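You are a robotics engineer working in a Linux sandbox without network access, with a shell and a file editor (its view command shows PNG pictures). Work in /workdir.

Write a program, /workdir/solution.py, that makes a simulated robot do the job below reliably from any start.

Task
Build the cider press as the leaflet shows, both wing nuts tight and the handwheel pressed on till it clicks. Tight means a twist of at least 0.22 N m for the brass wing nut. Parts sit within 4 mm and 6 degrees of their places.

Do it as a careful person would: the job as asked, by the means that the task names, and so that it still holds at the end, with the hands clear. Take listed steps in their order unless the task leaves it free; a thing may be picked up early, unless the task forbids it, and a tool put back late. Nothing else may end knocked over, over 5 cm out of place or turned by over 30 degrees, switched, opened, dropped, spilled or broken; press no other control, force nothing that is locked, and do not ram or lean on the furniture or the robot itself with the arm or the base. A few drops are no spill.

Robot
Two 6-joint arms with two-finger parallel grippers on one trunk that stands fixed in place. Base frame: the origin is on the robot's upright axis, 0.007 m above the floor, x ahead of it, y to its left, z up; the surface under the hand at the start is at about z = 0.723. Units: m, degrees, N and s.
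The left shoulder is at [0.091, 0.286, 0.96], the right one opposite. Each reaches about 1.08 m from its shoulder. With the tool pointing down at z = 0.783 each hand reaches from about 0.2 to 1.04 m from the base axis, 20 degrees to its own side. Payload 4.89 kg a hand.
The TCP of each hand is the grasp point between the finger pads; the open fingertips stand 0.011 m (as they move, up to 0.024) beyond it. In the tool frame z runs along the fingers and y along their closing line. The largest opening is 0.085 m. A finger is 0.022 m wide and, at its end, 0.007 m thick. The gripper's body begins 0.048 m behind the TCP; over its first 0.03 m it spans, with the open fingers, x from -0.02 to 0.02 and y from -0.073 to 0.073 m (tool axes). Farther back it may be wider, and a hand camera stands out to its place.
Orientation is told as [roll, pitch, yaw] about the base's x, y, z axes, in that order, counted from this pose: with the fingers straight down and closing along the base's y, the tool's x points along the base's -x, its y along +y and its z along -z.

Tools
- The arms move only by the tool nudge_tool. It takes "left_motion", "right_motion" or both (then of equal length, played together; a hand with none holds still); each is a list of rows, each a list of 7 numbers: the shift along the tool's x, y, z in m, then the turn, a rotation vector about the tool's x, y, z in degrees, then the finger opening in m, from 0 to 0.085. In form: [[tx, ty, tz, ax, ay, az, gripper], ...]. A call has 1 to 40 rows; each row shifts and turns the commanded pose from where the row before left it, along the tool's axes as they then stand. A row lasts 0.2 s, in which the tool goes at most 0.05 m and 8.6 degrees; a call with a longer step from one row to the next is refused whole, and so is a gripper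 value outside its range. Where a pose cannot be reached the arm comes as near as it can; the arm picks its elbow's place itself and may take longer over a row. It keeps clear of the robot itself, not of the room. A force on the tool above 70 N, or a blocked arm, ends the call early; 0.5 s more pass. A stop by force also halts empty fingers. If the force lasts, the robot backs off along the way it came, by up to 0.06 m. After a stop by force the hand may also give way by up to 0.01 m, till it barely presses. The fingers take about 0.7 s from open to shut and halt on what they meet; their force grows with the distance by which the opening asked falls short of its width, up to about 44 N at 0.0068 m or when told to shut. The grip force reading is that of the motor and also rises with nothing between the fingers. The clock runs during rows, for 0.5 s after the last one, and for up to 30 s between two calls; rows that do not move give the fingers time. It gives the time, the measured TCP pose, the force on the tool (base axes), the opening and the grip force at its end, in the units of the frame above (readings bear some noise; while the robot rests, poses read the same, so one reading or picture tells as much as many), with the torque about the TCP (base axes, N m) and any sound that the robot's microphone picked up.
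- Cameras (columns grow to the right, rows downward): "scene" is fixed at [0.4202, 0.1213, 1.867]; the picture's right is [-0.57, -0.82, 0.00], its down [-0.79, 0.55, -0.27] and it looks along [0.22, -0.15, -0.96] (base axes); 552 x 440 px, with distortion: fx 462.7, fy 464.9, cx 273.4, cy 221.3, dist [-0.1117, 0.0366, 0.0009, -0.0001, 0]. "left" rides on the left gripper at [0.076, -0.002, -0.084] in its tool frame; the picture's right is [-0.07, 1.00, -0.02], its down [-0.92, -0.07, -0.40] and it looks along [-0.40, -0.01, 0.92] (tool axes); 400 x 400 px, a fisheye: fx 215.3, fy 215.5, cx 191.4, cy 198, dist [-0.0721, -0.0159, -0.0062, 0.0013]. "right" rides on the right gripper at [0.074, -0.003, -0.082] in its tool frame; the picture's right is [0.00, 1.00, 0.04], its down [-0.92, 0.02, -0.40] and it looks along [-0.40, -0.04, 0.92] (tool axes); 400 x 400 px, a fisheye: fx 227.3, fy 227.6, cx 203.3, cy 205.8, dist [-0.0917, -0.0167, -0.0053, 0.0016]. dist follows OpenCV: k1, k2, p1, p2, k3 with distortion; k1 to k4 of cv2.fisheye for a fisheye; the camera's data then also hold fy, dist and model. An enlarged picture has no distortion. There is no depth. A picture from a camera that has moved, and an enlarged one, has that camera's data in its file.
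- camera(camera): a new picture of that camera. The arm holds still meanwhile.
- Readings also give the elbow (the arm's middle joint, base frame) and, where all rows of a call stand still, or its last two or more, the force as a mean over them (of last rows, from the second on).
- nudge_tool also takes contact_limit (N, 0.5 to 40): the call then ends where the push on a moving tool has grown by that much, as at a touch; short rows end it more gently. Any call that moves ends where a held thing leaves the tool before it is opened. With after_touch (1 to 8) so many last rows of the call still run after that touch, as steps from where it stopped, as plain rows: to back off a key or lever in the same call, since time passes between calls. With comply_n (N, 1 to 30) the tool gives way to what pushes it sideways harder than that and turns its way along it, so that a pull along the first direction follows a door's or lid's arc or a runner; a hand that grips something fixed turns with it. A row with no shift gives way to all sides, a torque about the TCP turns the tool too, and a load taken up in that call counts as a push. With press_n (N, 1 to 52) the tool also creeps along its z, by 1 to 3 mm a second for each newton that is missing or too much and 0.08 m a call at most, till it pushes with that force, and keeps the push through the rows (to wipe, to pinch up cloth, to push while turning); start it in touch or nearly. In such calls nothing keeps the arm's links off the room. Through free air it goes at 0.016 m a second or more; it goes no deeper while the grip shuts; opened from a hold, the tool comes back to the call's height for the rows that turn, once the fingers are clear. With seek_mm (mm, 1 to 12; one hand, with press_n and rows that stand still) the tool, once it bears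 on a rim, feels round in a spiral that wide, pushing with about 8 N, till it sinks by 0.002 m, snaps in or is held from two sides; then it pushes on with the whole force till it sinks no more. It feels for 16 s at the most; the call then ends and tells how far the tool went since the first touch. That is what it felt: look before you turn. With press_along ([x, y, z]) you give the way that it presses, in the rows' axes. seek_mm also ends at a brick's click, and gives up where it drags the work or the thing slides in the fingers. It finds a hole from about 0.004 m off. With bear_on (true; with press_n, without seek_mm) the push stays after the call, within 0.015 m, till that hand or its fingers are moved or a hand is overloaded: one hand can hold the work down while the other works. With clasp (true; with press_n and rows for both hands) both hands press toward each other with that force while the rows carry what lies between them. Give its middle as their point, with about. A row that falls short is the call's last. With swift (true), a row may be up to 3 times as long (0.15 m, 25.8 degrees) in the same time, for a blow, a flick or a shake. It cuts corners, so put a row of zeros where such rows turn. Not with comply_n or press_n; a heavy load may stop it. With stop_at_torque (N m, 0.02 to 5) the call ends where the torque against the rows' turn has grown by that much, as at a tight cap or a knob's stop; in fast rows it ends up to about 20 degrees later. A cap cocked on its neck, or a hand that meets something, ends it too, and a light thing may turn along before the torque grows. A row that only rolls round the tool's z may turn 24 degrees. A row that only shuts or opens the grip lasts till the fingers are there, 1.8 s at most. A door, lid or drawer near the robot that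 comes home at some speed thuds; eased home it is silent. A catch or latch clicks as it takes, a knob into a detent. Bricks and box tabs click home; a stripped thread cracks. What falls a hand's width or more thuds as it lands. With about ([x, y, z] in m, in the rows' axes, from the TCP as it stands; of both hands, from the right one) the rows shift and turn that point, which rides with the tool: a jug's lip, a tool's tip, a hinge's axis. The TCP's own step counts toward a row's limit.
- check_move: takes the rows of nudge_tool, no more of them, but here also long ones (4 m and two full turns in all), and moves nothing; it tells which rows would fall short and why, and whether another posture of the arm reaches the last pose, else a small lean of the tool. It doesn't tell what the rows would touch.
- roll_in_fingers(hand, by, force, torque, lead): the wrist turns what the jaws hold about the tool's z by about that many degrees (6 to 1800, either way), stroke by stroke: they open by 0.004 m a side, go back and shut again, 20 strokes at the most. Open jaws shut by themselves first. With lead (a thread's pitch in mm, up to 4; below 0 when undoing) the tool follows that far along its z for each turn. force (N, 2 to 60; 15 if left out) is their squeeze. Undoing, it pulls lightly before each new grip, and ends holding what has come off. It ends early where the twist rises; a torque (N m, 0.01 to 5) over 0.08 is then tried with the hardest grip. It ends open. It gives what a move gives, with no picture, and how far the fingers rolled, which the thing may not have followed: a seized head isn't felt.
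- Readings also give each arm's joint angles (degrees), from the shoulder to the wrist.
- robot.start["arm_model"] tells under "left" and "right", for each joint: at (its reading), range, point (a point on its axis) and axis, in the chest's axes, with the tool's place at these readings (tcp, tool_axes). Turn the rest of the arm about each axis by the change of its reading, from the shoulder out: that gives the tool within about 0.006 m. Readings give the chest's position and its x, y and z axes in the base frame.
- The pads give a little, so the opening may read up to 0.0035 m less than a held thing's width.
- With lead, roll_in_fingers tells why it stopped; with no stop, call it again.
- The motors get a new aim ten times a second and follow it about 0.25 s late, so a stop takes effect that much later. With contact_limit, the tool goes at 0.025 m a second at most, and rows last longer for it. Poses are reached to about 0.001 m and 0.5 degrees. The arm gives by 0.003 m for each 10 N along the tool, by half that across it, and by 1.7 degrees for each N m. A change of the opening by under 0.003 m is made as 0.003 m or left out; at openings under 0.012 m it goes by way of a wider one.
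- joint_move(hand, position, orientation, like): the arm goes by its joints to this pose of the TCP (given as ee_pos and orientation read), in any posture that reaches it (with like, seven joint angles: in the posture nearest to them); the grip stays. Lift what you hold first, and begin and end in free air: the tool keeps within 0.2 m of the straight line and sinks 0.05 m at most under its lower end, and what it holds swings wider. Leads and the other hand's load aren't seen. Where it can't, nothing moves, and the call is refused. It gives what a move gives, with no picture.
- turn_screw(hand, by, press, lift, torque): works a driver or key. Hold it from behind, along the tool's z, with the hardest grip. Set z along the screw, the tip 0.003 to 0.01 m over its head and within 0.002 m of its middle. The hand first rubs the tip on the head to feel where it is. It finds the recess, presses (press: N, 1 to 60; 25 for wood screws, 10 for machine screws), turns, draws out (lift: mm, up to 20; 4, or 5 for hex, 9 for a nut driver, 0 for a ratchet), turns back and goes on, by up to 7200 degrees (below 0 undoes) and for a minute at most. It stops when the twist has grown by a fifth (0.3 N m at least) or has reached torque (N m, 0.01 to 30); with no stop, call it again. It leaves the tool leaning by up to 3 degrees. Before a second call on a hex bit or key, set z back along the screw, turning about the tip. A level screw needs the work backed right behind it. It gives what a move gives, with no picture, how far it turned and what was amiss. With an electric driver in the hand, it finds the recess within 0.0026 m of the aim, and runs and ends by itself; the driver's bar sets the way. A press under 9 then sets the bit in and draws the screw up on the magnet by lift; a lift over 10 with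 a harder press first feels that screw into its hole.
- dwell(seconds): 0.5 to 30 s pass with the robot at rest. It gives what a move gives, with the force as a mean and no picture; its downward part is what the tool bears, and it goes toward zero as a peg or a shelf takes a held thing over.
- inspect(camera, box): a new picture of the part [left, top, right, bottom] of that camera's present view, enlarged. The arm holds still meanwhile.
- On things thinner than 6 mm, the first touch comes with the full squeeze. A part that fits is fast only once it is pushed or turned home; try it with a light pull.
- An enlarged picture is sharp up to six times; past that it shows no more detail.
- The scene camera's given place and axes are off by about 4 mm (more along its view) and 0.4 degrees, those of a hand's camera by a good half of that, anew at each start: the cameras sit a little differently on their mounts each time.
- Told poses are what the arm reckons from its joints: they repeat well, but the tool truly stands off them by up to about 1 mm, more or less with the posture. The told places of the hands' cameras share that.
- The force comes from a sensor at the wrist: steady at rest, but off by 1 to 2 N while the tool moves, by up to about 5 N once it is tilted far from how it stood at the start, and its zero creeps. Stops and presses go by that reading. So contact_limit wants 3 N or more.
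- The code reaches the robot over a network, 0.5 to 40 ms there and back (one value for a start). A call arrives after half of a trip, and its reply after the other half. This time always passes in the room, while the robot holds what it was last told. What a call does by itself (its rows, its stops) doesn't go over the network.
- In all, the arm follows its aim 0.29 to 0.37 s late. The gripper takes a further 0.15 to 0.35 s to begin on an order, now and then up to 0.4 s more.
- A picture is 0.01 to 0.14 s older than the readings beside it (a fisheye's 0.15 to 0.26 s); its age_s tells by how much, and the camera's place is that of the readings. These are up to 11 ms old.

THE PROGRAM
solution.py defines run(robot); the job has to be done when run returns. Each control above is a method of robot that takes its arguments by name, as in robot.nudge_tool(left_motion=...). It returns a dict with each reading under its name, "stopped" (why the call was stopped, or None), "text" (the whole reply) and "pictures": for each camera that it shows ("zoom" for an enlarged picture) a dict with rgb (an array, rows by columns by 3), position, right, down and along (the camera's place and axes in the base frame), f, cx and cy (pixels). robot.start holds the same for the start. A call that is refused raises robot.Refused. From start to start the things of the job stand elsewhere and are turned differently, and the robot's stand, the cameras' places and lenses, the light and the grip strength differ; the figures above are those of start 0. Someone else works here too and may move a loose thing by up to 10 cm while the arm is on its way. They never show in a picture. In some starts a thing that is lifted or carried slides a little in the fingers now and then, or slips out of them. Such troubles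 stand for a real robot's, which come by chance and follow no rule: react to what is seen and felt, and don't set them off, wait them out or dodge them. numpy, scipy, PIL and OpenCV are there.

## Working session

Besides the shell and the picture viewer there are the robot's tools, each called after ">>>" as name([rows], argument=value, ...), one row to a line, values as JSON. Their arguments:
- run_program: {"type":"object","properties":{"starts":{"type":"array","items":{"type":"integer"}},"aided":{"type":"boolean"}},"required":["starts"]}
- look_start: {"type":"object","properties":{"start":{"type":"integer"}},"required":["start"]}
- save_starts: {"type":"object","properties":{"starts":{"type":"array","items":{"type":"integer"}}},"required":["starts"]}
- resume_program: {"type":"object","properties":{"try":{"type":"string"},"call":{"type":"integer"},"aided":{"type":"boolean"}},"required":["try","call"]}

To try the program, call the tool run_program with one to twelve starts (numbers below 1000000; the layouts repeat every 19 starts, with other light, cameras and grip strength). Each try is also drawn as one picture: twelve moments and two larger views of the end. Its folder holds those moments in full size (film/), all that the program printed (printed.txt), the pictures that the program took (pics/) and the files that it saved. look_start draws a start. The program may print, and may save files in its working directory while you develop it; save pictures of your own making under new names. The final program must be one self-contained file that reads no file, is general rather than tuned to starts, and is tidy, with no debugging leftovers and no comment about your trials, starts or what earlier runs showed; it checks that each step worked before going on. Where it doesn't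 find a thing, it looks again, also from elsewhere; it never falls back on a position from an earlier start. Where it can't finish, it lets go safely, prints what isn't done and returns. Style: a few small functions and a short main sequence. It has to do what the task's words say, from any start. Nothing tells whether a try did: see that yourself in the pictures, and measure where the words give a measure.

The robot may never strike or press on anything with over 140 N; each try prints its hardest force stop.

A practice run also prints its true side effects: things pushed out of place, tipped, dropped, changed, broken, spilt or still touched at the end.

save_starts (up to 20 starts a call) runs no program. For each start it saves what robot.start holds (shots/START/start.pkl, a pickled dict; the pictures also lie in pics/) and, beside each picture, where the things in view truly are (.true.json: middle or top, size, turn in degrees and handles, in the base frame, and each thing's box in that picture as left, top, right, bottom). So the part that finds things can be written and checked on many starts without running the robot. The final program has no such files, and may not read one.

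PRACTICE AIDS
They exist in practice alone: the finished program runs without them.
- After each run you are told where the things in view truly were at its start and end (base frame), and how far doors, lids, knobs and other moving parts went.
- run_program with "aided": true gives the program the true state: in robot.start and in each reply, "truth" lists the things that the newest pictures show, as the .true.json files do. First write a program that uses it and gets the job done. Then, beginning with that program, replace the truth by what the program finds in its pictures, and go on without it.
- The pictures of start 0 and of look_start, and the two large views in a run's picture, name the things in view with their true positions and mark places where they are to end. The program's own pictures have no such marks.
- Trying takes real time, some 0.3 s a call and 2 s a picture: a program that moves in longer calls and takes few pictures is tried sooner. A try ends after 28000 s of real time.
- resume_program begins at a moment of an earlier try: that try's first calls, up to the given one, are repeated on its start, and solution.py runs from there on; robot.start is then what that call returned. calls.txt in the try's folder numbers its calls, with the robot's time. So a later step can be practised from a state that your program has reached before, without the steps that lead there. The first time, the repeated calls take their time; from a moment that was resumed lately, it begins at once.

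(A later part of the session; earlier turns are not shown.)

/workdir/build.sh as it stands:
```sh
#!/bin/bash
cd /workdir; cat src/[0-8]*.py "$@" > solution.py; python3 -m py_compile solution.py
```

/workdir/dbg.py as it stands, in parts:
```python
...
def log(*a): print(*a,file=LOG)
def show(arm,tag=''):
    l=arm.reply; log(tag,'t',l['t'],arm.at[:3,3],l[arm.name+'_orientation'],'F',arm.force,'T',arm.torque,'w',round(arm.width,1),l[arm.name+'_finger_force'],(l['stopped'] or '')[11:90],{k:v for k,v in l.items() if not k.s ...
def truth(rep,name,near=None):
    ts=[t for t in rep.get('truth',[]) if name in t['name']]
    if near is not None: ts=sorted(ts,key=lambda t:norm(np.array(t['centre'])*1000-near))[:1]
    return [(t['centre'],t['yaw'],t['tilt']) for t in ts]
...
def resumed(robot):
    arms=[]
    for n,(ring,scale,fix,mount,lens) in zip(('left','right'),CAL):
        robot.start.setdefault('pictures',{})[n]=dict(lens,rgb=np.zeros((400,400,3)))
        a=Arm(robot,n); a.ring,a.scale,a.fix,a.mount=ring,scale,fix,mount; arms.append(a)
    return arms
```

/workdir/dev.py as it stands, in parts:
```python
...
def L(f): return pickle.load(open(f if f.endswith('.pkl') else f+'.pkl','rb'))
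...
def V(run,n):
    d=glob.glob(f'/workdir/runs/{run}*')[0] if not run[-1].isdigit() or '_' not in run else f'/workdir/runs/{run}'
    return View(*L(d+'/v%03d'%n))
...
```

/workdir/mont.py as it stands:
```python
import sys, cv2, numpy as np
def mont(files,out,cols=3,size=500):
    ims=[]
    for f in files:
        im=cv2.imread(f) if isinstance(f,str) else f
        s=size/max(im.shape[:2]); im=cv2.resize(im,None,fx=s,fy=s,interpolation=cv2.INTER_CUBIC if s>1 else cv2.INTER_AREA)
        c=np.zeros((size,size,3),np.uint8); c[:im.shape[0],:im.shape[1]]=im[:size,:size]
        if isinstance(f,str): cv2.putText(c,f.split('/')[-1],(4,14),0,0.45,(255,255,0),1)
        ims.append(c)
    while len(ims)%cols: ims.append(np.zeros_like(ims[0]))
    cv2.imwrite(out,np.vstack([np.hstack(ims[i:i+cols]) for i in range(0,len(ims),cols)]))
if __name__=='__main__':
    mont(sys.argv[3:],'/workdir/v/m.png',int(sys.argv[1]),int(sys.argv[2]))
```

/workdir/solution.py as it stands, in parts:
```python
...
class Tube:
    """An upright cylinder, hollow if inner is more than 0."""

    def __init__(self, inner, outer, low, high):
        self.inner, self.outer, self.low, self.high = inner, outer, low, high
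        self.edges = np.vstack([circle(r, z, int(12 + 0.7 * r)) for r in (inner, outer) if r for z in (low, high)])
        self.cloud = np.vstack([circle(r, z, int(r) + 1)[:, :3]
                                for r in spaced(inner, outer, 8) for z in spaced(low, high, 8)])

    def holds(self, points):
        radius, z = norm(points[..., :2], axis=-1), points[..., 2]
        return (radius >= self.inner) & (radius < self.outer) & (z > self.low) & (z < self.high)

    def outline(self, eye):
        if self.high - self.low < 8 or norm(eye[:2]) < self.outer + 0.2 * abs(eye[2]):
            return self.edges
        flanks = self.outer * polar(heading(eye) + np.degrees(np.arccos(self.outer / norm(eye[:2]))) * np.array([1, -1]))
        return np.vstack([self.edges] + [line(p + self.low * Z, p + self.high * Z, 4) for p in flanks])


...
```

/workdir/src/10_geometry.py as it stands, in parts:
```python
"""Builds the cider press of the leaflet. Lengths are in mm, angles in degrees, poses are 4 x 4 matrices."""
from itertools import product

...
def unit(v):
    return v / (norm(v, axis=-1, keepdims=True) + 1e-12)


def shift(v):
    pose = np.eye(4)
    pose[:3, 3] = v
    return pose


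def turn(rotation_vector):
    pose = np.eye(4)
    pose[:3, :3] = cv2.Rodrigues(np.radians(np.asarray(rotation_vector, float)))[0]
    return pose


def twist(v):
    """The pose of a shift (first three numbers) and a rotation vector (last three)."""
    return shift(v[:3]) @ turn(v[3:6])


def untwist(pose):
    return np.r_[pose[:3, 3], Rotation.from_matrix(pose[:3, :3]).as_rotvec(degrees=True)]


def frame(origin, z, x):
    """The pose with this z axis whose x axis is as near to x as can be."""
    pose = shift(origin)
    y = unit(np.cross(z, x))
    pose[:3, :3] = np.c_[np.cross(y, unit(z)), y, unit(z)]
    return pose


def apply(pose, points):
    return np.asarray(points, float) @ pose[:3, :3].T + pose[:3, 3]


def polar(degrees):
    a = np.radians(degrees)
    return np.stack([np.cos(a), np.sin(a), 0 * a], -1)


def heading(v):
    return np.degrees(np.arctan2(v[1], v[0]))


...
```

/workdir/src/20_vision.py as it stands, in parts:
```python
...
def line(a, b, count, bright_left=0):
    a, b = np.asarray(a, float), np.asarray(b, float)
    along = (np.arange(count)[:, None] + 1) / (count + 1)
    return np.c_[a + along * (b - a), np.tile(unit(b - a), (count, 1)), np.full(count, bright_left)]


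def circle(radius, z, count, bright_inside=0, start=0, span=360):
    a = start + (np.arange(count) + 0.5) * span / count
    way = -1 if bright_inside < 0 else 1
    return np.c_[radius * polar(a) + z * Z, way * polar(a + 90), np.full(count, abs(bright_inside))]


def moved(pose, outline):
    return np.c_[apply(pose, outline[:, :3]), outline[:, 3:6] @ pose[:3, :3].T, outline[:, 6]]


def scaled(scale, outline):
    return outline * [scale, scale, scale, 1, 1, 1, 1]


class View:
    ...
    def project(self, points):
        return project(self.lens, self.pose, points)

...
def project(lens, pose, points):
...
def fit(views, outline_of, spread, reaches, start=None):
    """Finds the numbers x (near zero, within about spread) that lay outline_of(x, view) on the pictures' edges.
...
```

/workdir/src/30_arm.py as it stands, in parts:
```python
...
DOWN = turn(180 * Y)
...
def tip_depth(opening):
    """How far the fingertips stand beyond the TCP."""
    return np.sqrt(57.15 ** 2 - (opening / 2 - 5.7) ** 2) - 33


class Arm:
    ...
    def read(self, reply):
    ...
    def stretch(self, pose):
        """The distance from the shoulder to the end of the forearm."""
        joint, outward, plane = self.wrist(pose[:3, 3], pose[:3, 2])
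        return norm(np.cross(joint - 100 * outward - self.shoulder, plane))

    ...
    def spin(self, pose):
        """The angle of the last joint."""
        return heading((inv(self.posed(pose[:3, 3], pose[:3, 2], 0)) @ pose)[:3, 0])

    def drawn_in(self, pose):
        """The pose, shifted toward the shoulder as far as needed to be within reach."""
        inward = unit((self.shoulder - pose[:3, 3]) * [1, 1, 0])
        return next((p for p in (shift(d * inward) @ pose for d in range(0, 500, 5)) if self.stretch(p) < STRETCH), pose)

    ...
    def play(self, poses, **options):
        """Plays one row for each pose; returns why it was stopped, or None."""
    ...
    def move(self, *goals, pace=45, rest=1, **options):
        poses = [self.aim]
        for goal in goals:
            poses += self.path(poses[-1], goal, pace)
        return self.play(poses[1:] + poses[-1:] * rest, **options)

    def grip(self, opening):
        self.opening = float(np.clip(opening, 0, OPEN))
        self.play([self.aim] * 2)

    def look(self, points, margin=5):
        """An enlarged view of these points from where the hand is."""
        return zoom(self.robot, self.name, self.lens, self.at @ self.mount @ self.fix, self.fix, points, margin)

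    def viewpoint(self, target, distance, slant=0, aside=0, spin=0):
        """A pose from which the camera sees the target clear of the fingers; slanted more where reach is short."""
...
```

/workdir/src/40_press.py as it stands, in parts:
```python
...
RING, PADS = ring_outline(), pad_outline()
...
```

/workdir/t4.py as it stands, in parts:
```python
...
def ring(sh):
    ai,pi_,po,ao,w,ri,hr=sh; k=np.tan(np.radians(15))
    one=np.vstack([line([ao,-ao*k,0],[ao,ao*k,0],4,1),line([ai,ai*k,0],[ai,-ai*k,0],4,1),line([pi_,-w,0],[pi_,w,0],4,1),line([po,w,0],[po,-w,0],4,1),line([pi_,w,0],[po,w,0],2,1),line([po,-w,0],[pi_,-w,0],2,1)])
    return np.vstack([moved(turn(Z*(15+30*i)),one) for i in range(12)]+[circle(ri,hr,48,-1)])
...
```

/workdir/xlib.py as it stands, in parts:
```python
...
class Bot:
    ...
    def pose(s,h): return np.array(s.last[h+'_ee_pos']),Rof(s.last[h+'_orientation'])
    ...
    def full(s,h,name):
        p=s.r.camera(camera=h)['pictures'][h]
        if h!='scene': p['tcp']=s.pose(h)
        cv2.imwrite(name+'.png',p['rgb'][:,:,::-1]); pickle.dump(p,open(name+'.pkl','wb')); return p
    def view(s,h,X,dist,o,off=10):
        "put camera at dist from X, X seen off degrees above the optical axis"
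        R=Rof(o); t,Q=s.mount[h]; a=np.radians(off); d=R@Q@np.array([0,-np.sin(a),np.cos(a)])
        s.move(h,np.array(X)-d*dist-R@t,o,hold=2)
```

View /workdir/runs/010_start0/film.png

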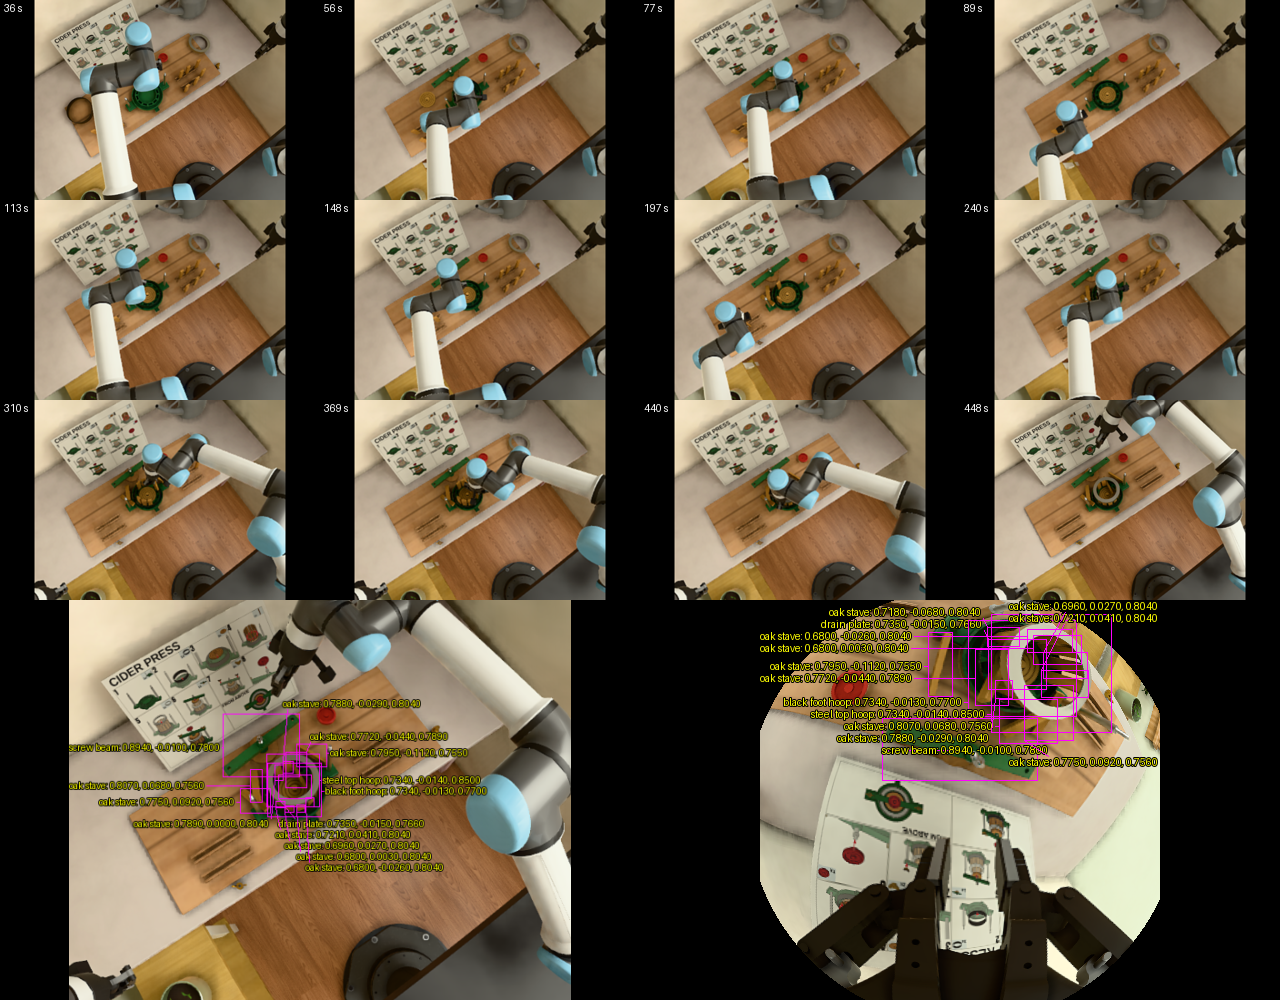

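```bash
cd /workdir
cat > src/45_shapes.py <<'E'
# ---------------------------------------------------------------- shapes

def spaced(a, b, gap):
    return np.linspace(a, b, int(np.ceil(norm(np.subtract(b, a)) / gap)) + 1)


class Tube:
    """An upright cylinder, hollow if inner is more than 0."""

    def __init__(self, inner, outer, low, high, y=0):
        self.inner, self.outer, self.low, self.high, self.axis = inner, outer, low, high, y * Y
        self.edges = np.vstack([circle(r, z, int(12 + 0.7 * r)) for r in (inner, outer) if r for z in (low, high)])
        rings = product(spaced(inner, outer, 10), spaced(low, high, 8))
        self.cloud = self.axis + np.vstack([circle(r, z, int(r) + 2)[:, :3] for r, z in rings])

    def gap(self, points):
        radius, z = np.hypot(points[..., 0], points[..., 1] - self.axis[1]), points[..., 2]
        return np.max([(self.inner or -self.outer) - radius, radius - self.outer, self.low - z, z - self.high], 0)

    def outline(self, eye):
        eye, edges = eye - self.axis, [self.edges]
        if self.high - self.low >= 8 and norm(eye[:2]) > self.outer + 0.2 * abs(eye[2] - self.high):
            half = np.degrees(np.arccos(self.outer / norm(eye[:2])))
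            flanks = self.outer * polar(heading(eye) + np.array([half, -half]))
            edges += [line(p + self.low * Z, p + self.high * Z, 6) for p in flanks]
        return moved(shift(self.axis), np.vstack(edges))


class Slab:
    """A convex polygon in x and z (corners anticlockwise) that reaches from one y to another."""

    def __init__(self, corners, ys):
        corners = np.insert(np.array(corners, float), 1, 0, axis=1)
        following = np.roll(corners, -1, axis=0)
        outward = unit(np.cross(Y, following - corners))
        self.normals, self.levels = np.vstack([outward, Y, -Y]), np.r_[(corners * outward).sum(1), max(ys), -min(ys)]
        ends = [(a + y * Y, b + y * Y) for a, b in zip(corners, following) for y in ys]
        ends += [(a + ys[0] * Y, a + ys[1] * Y) for a in corners]
        self.edges = np.vstack([line(a, b, int(1.7 * norm(b - a) ** 0.5)) for a, b in ends])
        self.cloud = np.vstack([spaced(a, b, 6) for a, b in ends])

    def gap(self, points):
        return np.max([points @ normal - level for normal, level in zip(self.normals, self.levels)], 0)

    def outline(self, eye):
        return self.edges


def box(xs, ys, zs):
    return Slab([(xs[0], zs[0]), (xs[1], zs[0]), (xs[1], zs[1]), (xs[0], zs[1])], ys)


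class Shape:
    """Solids with their edges, further marks on them, and bulk (solids whose edges aren't known well)."""

    def __init__(self, scale, solids, marks=(), bulk=()):
        self.scale, self.solids, self.marks, self.body = scale, solids, list(marks), solids + list(bulk)
        self.points = scale * np.vstack([solid.cloud for solid in self.body])
        self.centre = (self.points.min(0) + self.points.max(0)) / 2
        self.radius = norm(self.points - self.centre, axis=1).max()
        self.pose, self.support = np.eye(4), 0

    def at(self, pose):
        placed = copy(self)
        placed.pose = pose
        return placed

    @property
    def cloud(self):
        return apply(self.pose, self.points)

    @property
    def middle(self):
        return apply(self.pose, self.centre)

    def gap(self, points, far=30):
        """About how far each point is outside the shape (below 0: inside), up to far."""
        gaps, near = np.full(points.shape[:-1], float(far)), norm(points - self.middle, axis=-1) < self.radius + far
        local = apply(inv(self.pose), points[near]) / self.scale
        gaps[near] = np.minimum(self.scale * np.min([solid.gap(local) for solid in self.body], 0), far)
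        return gaps

    def outline(self, view, others=()):
        """The edges that neither the shape itself nor the others hide from this view."""
        eye = apply(inv(self.pose), view.eye) / self.scale
        edges = moved(self.pose, scaled(self.scale, np.vstack([s.outline(eye) for s in self.solids] + self.marks)))
        rays = edges[:, None, :3] + np.r_[0.5:8:1, 9:200:2.5][:, None] * unit(view.eye - edges[:, None, :3])
        seen = self.gap(rays).min(1) >= 0
        for other in others:
            seen[seen] = other.gap(rays[seen, 3:], 2).min(1) > 0.5
        return edges[seen]

    def refined(self, views, spread, reaches, others=(), pivot=None):
        """The shape, fitted to the views by shifts and turns in the pivot's axes."""
        pivot = shift(self.middle) if pivot is None else pivot
        found, x = self, np.zeros(6)
        for stage in (reaches, (1.2, 0.8)):
            outlines = {view: moved(inv(pivot @ twist(x)), found.outline(view, others)) for view in views}
            useful = [view for view in views if len(outlines[view])]
            if not useful:
                return self.at(self.pose)
            x, shares = fit(useful, lambda x, view: moved(pivot @ twist(x), outlines[view]), spread, stage, x)
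            found = self.at(pivot @ twist(x) @ inv(pivot) @ self.pose)
            found.support = np.average(shares, weights=[len(outlines[view]) for view in useful])
        return found


def register(view, fixed, others):
    """Shifts the view's camera to where it sees the fixed things in their known places; returns the shift."""
    outline = np.vstack([thing.outline(view, [o for o in fixed + others if o is not thing]) for thing in fixed])
    error, _ = fit([view], lambda x, v: moved(shift(-x), outline), [1.5] * 3, (3, 2, 1.2, 0.8))
    view.pose[:3, 3] += error
    return error


@lru_cache(None)
def hand(opening):
    """The gripper with its camera and the wrist, in the tool's frame."""
    tip, pad = tip_depth(opening), opening / 2
    finger = [(11, (pad, pad + 7), (tip - 38, tip)), (11, (pad + 5, pad + 13.5), (tip - 45, tip - 6)),
              (15, (pad + 5, pad + 33), (tip - 62, tip - 42))]
    return Shape(1, [box((-x, x), side * np.array(ys), zs) for x, ys, zs in finger for side in (1, -1)] + [
        box((-20, 20), (-70, 70), (-90, -47)), box((-57, -30), (-17, 17), (-127, -77)), Tube(0, 43, -285, -88)])


CAMERA = Shape(1, [box((36, 99), (-18, 18), (-128, -78))])


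E
python3 - <<'E'
import re
s=open('/workdir/src/10_geometry.py').read()
s=s.replace("from itertools import product","from copy import copy\nfrom functools import lru_cache\nfrom itertools import product")
open('/workdir/src/10_geometry.py','w').write(s)
s=open('/workdir/src/45_shapes.py').read()
s=s.replace("        placed.pose = pose\n","        placed.pose, placed.support = pose, 0\n")
open('/workdir/src/45_shapes.py','w').write(s)
E
cat > ec.py <<'E'
s=1.022
steel=Shape(s,[Tube(49.3,65.6,13.4,16.1),Tube(62.8,65.6,0,16.1)])
beam=Shape(s,[box((-123.5,123.5),(-13.3,13.3),(31.2,45.7)),Tube(0,44,0,8)],[moved(shift(x*X),circle(4.5,45.7,14)) for x in (-109.5,109.5)],[Tube(0,13,45.7,55),Tube(0,7.5,70,77),Tube(0,4,77,88),Tube(0,5.5,8,70)])
base=Shape(s,[Tube(0,r,a,b,y) for y in (-109.5,109.5) for r,a,b in ((7,30,157),(4,157,183))],[moved(shift(37*Z),RING)],[Tube(0,82,0,18)])
wing=[(8.5,3),(15,5.6),(20,15.3),(18,21),(11.5,20.3),(6.3,11)]
nut=Shape(s,[Tube(4,9,0,11),Slab(wing,(-2,2)),Slab([(-x,z) for x,z in wing[::-1]],(-2,2))])
wheel=Shape(s,[Tube(22,28,14,25),Tube(0,22,14,20),Tube(0,6.8,20,24)])
hoop=Shape(s,[Tube(68,70.4,0,32.4)])
def travel(a,g,h=1000):
    up=lambda p:a.drawn_in(shift(max(0,h-p[2,3])*Z)@p); a.move(up(a.aim),up(g),g,rest=2)
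def watch(a,B): travel(a,a.viewpoint(apply(B,[0,0,100]),400,60),1050)
def over(v,things,others,name):
    im=cv2.resize(np.asarray(v.lens['rgb'])[:,:,::-1],None,fx=2,fy=2,interpolation=cv2.INTER_CUBIC)
    for i,t in enumerate(things):
        for u,w in np.clip(v.project(t.outline(v,[o for o in things+others if o is not t])[:,:3]),-5000,5000): cv2.circle(im,(int((2*u+.5)*16),int((2*w+.5)*16)),20,((255,0,255),(255,255,0))[i>0],-1,cv2.LINE_AA,4)
    cv2.imwrite(name+'.png',im)
E
cat > e4.py <<'E'
def run(robot):
    l,r=resumed(robot); B=r.ring@shift(-37*s*Z); watch(l,B); show(l,'watch'); log(l.reply['left_joint angles'])
    P=shift([894.05,-9.56,734.82])@turn(-84.36*Z)
    G=shift(50*s*Z)@turn(15*Y)@DOWN
    for f in (0,180):
      for ln in (-15,0,15): g=P@shift(52*s*Z)@turn(ln*Y)@turn(f*Z)@DOWN; log(f,ln,r.stretch(g),r.spin(g))
    G=shift(52*s*Z)@turn(180*Z)@DOWN
    r.opening=45; travel(r,shift(60*Z)@P@G); show(r); r.move(P@G,contact_limit=6); r.grip(0); show(r,'grip'); H=inv(r.at)@P
    goal=B@shift((157-31.2)*s*Z)@turn(-90*Z)
    travel(r,shift(36*Z)@goal@inv(H),985); show(r,'hover')
    fixed=[base.at(B),steel.at(B@shift((118-13.4)*s*Z))]; hp=hoop.at(B@shift(18*s*Z))
    for k in range(2):
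        held=beam.at(r.at@H); hd=hand(round(r.width)).at(r.at)
        vs=[a.look(held.cloud,10) for a in (r,l)]
        errs=[register(v,fixed,[held,hd,hp]) for v in vs]; log('reg',errs)
        tool=shift(errs[0])@r.at
        held=beam.at(tool@H).refined(vs,[3,.3,3,.3,3,.3],(3,2,1),fixed+[hd],tool); log('inhand',untwist(inv(tool@H)@held.pose),held.support); H=inv(tool)@held.pose
        for i,v in enumerate(vs): over(v,[held]+fixed,[hd,hp],'o%d%d'%(k,i))
        r.move(shift(32*Z-errs[0])@goal@inv(H),rest=2); show(r,'hover')
    for y in (-110,110): l.look(apply(B,[[0,y*s,150],[0,y*s,215]]))
    r.move(shift(-10*Z-errs[0])@goal@inv(H),contact_limit=6,pace=3); show(r,'put'); log('   rel',untwist(inv(goal)@shift(errs[0])@r.at@H))
    for y in (-110,110): l.look(apply(B,[[0,y*s,150],[0,y*s,215]]))
    log(truth(robot.camera(camera='left'),'beam'))
E
./build.sh dbg.py cal7.py ec.py e4.py
```

```text
(no output)
```

>>> resume_program(try="010_start0", call=162, aided=true)

```text
start 0: the program ran to its end; ended at 399 s after 17 calls; force stops 0; side effects: press beam is still touched; picture: runs/011_start0/film.png
truly, at the start (base frame, m): drain plate middle [0.847, 0.181, 0.748], turned -119.0 degrees; black foot hoop middle [0.875, 0.337, 0.751], turned -79.0 degrees; steel top hoop middle [0.831, -0.451, 0.742], turned -153.0 degrees; screw beam middle [0.894, -0.01, 0.78], turned -84.0 degrees; oak stave middle [0.672, 0.188, 0.786], turned 89.0 degrees; oak stave middle [0.673, 0.24, 0.786], turned 88.0 degrees; oak stave middle [0.657, 0.307, 0.786], turned -87.0 degrees; oak stave middle [0.71, 0.194, 0.786], turned -107.0 degrees; oak stave middle [0.713, 0.252, 0.786], turned 76.0 degrees; oak stave middle [0.717, 0.319, 0.786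], turned 82.0 degrees; oak stave middle [0.637, -0.205, 0.786], turned 93.0 degrees; oak stave middle [0.641, -0.273, 0.786], turned 92.0 degrees; oak stave middle [0.659, -0.329, 0.786], turned 89.0 degrees; oak stave middle [0.719, -0.228, 0.786], turned 90.0 degrees; oak stave middle [0.718, -0.272, 0.786], turned 85.0 degrees; oak stave middle [0.717, -0.34, 0.786], turned 92.0 degrees
truly, at the end (base frame, m): drain plate middle [0.735, -0.015, 0.766], turned -120.0 degrees; black foot hoop middle [0.734, -0.014, 0.77], turned -81.0 degrees; steel top hoop middle [0.83, -0.452, 0.742], turned -153.0 degrees; screw beam middle [0.718, -0.019, 0.924], turned -90.0 degrees; oak stave middle [0.789, -0.001, 0.804], turned 103.0 degrees; oak stave middle [0.775, 0.09, 0.759], turned 88.0 degrees; oak stave middle [0.772, 0.018, 0.789], turned -7.0 degrees; oak stave middle [0.664, 0.118, 0.739], turned -68.0 degrees; oak stave middle [0.712, 0.252, 0.786], turned 76.0 degrees; oak stave middle [0.716, 0.319, 0.786], turned 82.0 degrees; oak stave middle [0.788, -0.029, 0.804], turned 73.0 degrees; oak stave middle [0.8, -0.128, 0.749], turned 112.0 degrees; oak stave middle [0.809, -0.088, 0.745], turned 2.0 degrees; oak stave middle [0.743, -0.029, 0.789], turned -33.0 degrees; oak stave middle [0.712, -0.271, 0.786], turned 89.0 degrees; oak stave middle [0.696, -0.174, 0.786], turned 3.0 degrees
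```

```bash
cd /workdir && d=$(ls -d runs/* | tail -1); cut -c1-220 $d/log.txt; tail -3 $d/calls.txt; python3 -c "
from dev import *
ims=[cv2.imread('$d/o1%d.png'%i) for i in (0,1)]
q=[cv2.resize(np.asarray(V('$d'[5:],n).lens['rgb'])[:,:,::-1],(400,400)) for n in (5,6,7,8)]
ims.append(np.vstack([np.hstack(q[:2]),np.hstack(q[2:])]))
mont(ims,'v/m.png',3,640)"
```

```text
watch t 381.7 [ 538.   113.1 1040.3] [0.2, -50.0, -32.9] F [ 0.2 -1.2 -2.5] T [-0.02 -0.14  0.05] w 18.0 0.1  
[12.3, 0.2, 0.0, 132.0, 180.3, 74.6, -13.6]
0 -15 847.0040199258895 106.54309309165907
0 0 822.8408974562673 102.27380438522663
0 15 801.7017814982025 98.68374399215682
180 -15 847.0040199258895 -73.45690690834093
180 0 822.8408974562673 -77.72619561477337
180 15 801.7017814982024 -81.31625600784321
 t 386.3 [877.3 -18.7 885.7] [-0.1, -0.1, 95.6] F [-0.1  0.  -0.4] T [ 0.   -0.02  0.  ] w 44.9 0.0  {'right hand out of reach, approached as far as the arm can': 'row 20 (row 20: joint 3 at its end (1 is at the shoulder
grip t 391.0 [878.7 -18.4 838.5] [-0.9, -0.3, 95.6] F [3.1 0.7 4.6] T [ 0.01  0.07 -0.02] w 8.8 43.8  
hover t 393.6 [ 717.9  -20.4 1003.3] [-0.8, -0.2, 88.5] F [ 0.  -0.1 -4.6] T [ 0.   -0.01  0.  ] w 8.8 43.9  
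reg [array([0.39, 0.18, 0.33]), array([ 0.09, -0.05, -0.19])]
inhand [ 0.28  0.34 -0.39  0.13 -0.15 -0.11] 0.2428425169235713
hover t 395.1 [717.9 -20.7 999.9] [-0.8, -0.2, 88.5] F [-0.1 -0.1 -4.3] T [-0.01 -0.01  0.01] w 8.8 44.2  
reg [array([0.37, 0.83, 0.39]), array([ 0.31, -0.09, -0.22])]
inhand [-0.19  0.55 -0.66  0.18  0.27 -0.3 ] 0.25204116720018943
hover t 396.5 [ 717.4  -21.5 1000.7] [-0.4, -0.4, 89.0] F [ 0.1  0.1 -4.5] T [-0.03  0.01  0.01] w 8.8 44.1  
put t 398.9 [717.7 -21.  983. ] [-0.4, -0.2, 89.0] F [ 0.2  0.2 -2.1] T [-0.09 -0.04  0.04] w 8.8 43.3 row 9 (right hand): the force on the tool changed by as much as was asked; the  
   rel [-0.09  0.29 14.53 -0.19  0.02  0.03]
[([0.718, -0.019, 0.924], -90.0, 7)]
177 398.9 s inspect
178 398.9 s inspect
179 398.9 s camera
```

View /workdir/v/m.png

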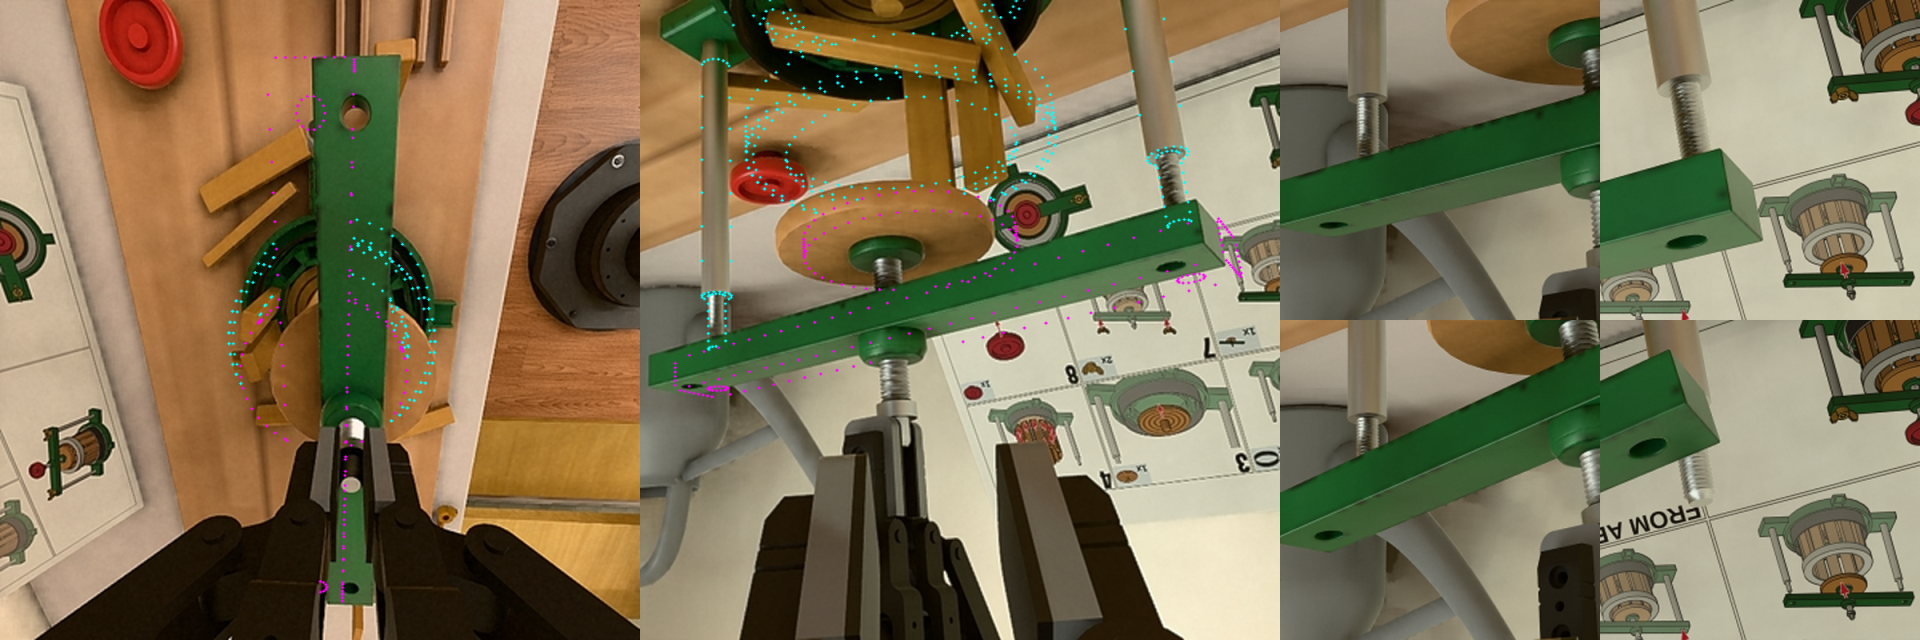

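```bash
cd /workdir
cat >> ec.py <<'E'
def measure(a,o,shape,H,fixed,others,spread,name,margin=10):
    held=shape.at(a.at@H); hd=hand(round(a.width)).at(a.at); oh=hand(round(o.width)).at(o.at)
    vs=[b.look(held.cloud,margin) for b in (a,o)]
    errs=[register(v,fixed,[held,hd,oh]+others) for v in vs]; log('reg',errs)
    tool=shift(errs[0])@a.at
    held=shape.at(tool@H).refined(vs,spread,(3,2,1),fixed+[hd,oh],tool); log('inhand',untwist(tool@np.eye(4))[:0],untwist(inv(tool)@held.pose@inv(H)),held.support)
    for i,v in enumerate(vs): over(v,[held]+fixed,[hd,oh]+others,name+'%d'%i)
    return errs[0],inv(tool)@held.pose
def peck(a,goal,H,err,hover,ok,n=8,limit=5,yaw=0):
    for k in range(n):
        d=0.55*k**.5*polar(137.5*k); g=shift(d-err)@goal@inv(H)
        a.move(shift(hover*Z)@g,pace=8,rest=2); a.aim=a.at; a.move(shift(hover*Z)@g)
        a.move(shift(-8*Z)@g,contact_limit=limit,pace=2); rel=untwist(inv(goal)@shift(err)@a.at@H); show(a,'peck'); log('   rel',rel)
        if rel[2]<ok: return True
        a.move(shift(3*Z)@a.aim)
E
cat > e4.py <<'E'
def run(robot):
    l,r=resumed(robot); B=r.ring@shift(-37*s*Z); watch(l,B)
    P=shift([894.05,-9.56,734.82])@turn(-84.36*Z)
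    G=shift(52*s*Z)@turn(20*Y)@turn(180*Z)@DOWN
    r.opening=45; travel(r,shift(60*Z)@P@G); show(r); r.move(P@G,contact_limit=6); r.grip(0); show(r,'grip'); H=inv(r.at)@P
    goal=B@shift((157-31.2)*s*Z)@turn(-90*Z)
    travel(r,shift(36*Z)@goal@inv(H),985); show(r,'hover')
    fixed=[base.at(B)]
    err,H=measure(r,l,beam,H,fixed,[],[3,.5,3,.3,3,.3],'b')
    for y in (-110,110): l.look(apply(B,[[0,y*s,150],[0,y*s,215]]))
    if not peck(r,goal,H,err,30,3): return
    r.grip(45); r.move(shift(100*Z)@r.aim); r.opening=85; watch(r,B); r.aim=r.at
    log(truth(robot.camera(camera='left'),'beam'))
    fixed.append(beam.at(goal))
    P=shift([608.5,250.5,723])@turn(62*Z); G=shift((1.5+23.8)*Z)@DOWN
    l.opening=30; travel(l,shift(50*Z)@P@G); n=nut.at(P); n=n.refined([l.look(n.cloud)],[3,3,0,0,0,10],(3,2,1),[hand(30).at(l.at)]); log('nut',untwist(n.pose),n.support); P=n.pose
    l.move(P@G,contact_limit=5); show(l,'down'); l.grip(0); show(l,'grip'); H=inv(l.at)@P
    ng=B@shift(np.array([0,109.5,183])*s)@turn(90*Z)
    travel(l,shift(8*Z)@ng@inv(H),1020); show(l,'hover')
    err,H=measure(l,r,nut,H,fixed,[],[3,.5,3,1,5,5],'n',30)
    peck(l,ng,H,err,4,9); r.look(apply(ng,nut.points),12)
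    l.play([l.aim]*3,press_n=6,seek_mm=3); show(l,'seek'); log(l.reply['text'][:600]); log('   rel',untwist(inv(ng)@shift(err)@l.at@H)); r.look(apply(ng,nut.points),12)
    for k in range(3):
        l.play([l.aim@turn(15*i*Z) for i in range(1,7)],press_n=5,stop_at_torque=.15); show(l,'turn'); log('   rel',untwist(inv(ng)@shift(err)@l.at@H)); r.look(apply(ng,nut.points),12)
E
./build.sh dbg.py cal7.py ec.py e4.py
cat > last.py <<'E'
from dev import *
d=sorted(glob.glob('/workdir/runs/*'))[-1]
a=sys.argv[1:]
if '_' in a[0]: d='/workdir/runs/'+a.pop(0)
cols,size=int(a[0]),int(a[1]); ims=[]
for n in a[2:]:
    try: im=np.asarray(L(d+'/v%03d'%int(n))[0]['rgb'])[:,:,::-1].copy() if n.isdigit() else cv2.imread(d+'/'+n+'.png')
    except Exception: continue
    if im is not None: cv2.putText(im,n,(4,20),0,.7,(255,255,0),2); ims.append(im)
mont(ims,'/workdir/v/m.png',cols,size)
E
```

```text
(no output)
```

>>> resume_program(try="007_start0", call=24, aided=true)

```text
start 0: the program ran to its end; ended at 97 s after 35 calls; force stops 0; side effects: press nut0 is still touched; picture: runs/012_start0/film.png
truly, at the start (base frame, m): drain plate middle [0.847, 0.181, 0.748], turned -119.0 degrees; black foot hoop middle [0.875, 0.337, 0.751], turned -79.0 degrees; steel top hoop middle [0.831, -0.451, 0.742], turned -153.0 degrees; screw beam middle [0.894, -0.01, 0.78], turned -84.0 degrees; oak stave middle [0.672, 0.188, 0.786], turned 89.0 degrees; oak stave middle [0.673, 0.24, 0.786], turned 88.0 degrees; oak stave middle [0.657, 0.307, 0.786], turned -87.0 degrees; oak stave middle [0.71, 0.194, 0.786], turned -107.0 degrees; oak stave middle [0.713, 0.252, 0.786], turned 76.0 degrees; oak stave middle [0.717, 0.319, 0.786], turned 82.0 degrees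; oak stave middle [0.637, -0.205, 0.786], turned 93.0 degrees; oak stave middle [0.641, -0.273, 0.786], turned 92.0 degrees; oak stave middle [0.659, -0.329, 0.786], turned 89.0 degrees; oak stave middle [0.719, -0.228, 0.786], turned 90.0 degrees; oak stave middle [0.718, -0.272, 0.786], turned 85.0 degrees; oak stave middle [0.717, -0.34, 0.786], turned 92.0 degrees
truly, at the end (base frame, m): drain plate middle [0.847, 0.181, 0.748], turned -119.0 degrees; black foot hoop middle [0.875, 0.337, 0.751], turned -79.0 degrees; steel top hoop middle [0.831, -0.451, 0.742], turned -153.0 degrees; screw beam middle [0.735, -0.012, 0.909], turned -92.0 degrees; oak stave middle [0.672, 0.188, 0.786], turned 89.0 degrees; oak stave middle [0.673, 0.24, 0.786], turned 89.0 degrees; oak stave middle [0.657, 0.307, 0.786], turned -87.0 degrees; oak stave middle [0.71, 0.194, 0.786], turned -107.0 degrees; oak stave middle [0.713, 0.252, 0.786], turned 76.0 degrees; oak stave middle [0.717, 0.319, 0.786], turned 82.0 degrees; oak stave middle [0.637, -0.205, 0.786], turned 93.0 degrees; oak stave middle [0.641, -0.273, 0.786], turned 92.0 degrees; oak stave middle [0.659, -0.328, 0.786], turned 89.0 degrees; oak stave middle [0.719, -0.228, 0.786], turned 90.0 degrees; oak stave middle [0.719, -0.272, 0.786], turned 85.0 degrees; oak stave middle [0.717, -0.34, 0.786], turned 92.0 degrees
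```

```bash
cd /workdir && d=$(ls -d runs/* | tail -1); cut -c1-260 $d/log.txt; python3 last.py 4 450 b0 b1 n0 n1 3 4 8 9 10 11 12
```

```text
 t 48.8 [895.3 -11.1 847.3] [0.1, -20.0, 95.2] F [-0.5  0.   0. ] T [ 0.02 -0.07  0.  ] w 45.1 0.0  
grip t 53.4 [894.8 -11.1 787.7] [0.1, -20.0, 95.2] F [-0.5 -0.7  0.1] T [ 0.02 -0.07  0.  ] w 27.3 44.2  
hover t 56.2 [736.2 -16.3 952. ] [0.2, -19.8, 88.0] F [-0.6  0.2 -4.3] T [-0.01 -0.1  -0.01] w 27.3 44.0  
reg [array([-0.77,  0.43, -0.07]), array([ 0.38,  0.36, -0.12])]
inhand [] [ 0.29 -0.52  0.14  0.12 -0.08 -0.1 ] 0.6879432624113475
peck t 62.9 [735.  -15.1 917.5] [0.2, -20.0, 88.0] F [-0.9 -0.2 -1.4] T [ 0.11 -0.08  0.04] w 27.3 43.8 row 19 (right hand): the force on the tool changed by as much as was asked; the 
   rel [-0.3   0.22  0.33  0.06  0.08 -0.07]
[([0.735, -0.013, 0.909], -92.0, 0)]
nut [607.66 250.85 723.     0.     0.    61.88] 0.9027193093196305
down t 77.2 [609.7 251.  757.8] [-0.3, -0.4, 61.9] F [-0.3 -0.4  0.4] T [ 0.06 -0.11  0.01] w 30.4 0.4 row 2 (left hand): the force on the tool changed by as much as was asked; the c 
grip t 79.0 [609.5 251.  758.3] [-0.2, -0.3, 61.9] F [-0.6 -0.5  1.8] T [-0.01  0.    0.01] w 4.0 40.1  
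hover t 82.6 [738.1  99.7 965.6] [-0.1, -0.2, 88.6] F [ 0.1  0.  -0.6] T [ 0.01  0.04 -0.01] w 4.0 40.1  
reg [array([-1.55,  0.03,  0.15]), array([-0.2 , -0.04, -0.17])]
inhand [] [ 0.07 -0.44  0.24  0.86  0.31 -0.14] 0.8049930638163042
peck t 86.9 [738.4  99.1 953.7] [0.9, -0.3, 88.1] F [-0.2 -0.8  1. ] T [ 0.06 -0.02  0.01] w 4.0 40.1 row 7 (left hand): the force on the tool changed by as much as was asked; the c 
   rel [-0.48  1.2  -4.13  0.24  0.3  -0.38]
seek t 91.4 [737.8  99.7 953.6] [0.4, -0.3, 88.0] F [-2.9  1.1  1. ] T [ 0.09  0.05 -0.04] w 4.0 39.4 row 3 (left hand): it sank and bears again, or is held from two sides; the comm {'the left tool went since the first touch': [-0.0007, 0.0007, 0.0]}
t: 91.4
left_ee_pos: [0.7378, 0.0997, 0.9536]
left_orientation: [0.4, -0.3, 88.0]
left_wrist_force: [-2.9, 1.1, 1.0]
left_mean force: [-2.29, -0.54, 6.24]
left_wrist_torque: [0.09, 0.05, -0.04]
left_width: 0.004
left_finger_force: 39.4
left_joint angles: [15.0, 37.8, 0.0, 66.9, 104.2, 90.2, 103.0]
left_elbow: [0.3102, 0.3461, 1.296]
right_ee_pos: [0.5296, -0.1321, 1.0391]
right_orientation: [0.1, -50.0, 31.0]
right_wrist_force: [-0.1, 1.4, -1.5]
right_mean force: [-0.29, 1.44, -1.47]
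right_wrist_torque: [-0.03, -0.17, -0.1]
right_width: 0.0847
right_finger_force: 0.0
right_joint angles: [10.2,
   rel [ 0.11  1.5  -4.23 -0.26  0.31 -0.48]
turn t 93.2 [738.9  98.6 953.4] [0.1, -0.2, -1.6] F [ 1.2 -2.1  2.1] T [ 0.02 -0.27  0.03] w 4.0 39.8  
   rel [  1.04   0.73  -4.44  -0.12   0.76 -90.08]
turn t 95.0 [737.7  97.3 953.2] [-0.5, -0.2, -91.9] F [-2.3 -5.3  5. ] T [-0.03  0.02  0.04] w 4.0 40.7  
   rel [  0.26   0.19  -4.64  -0.64  -1.82 179.6 ]
turn t 96.9 [736.5  98.7 952.7] [-0.2, -0.2, 177.9] F [-6.8 -1.7  3.6] T [-0.03  0.06  0.03] w 4.0 40.2  
   rel [-0.27  0.51 -5.14 -1.   -0.35 89.41]
```

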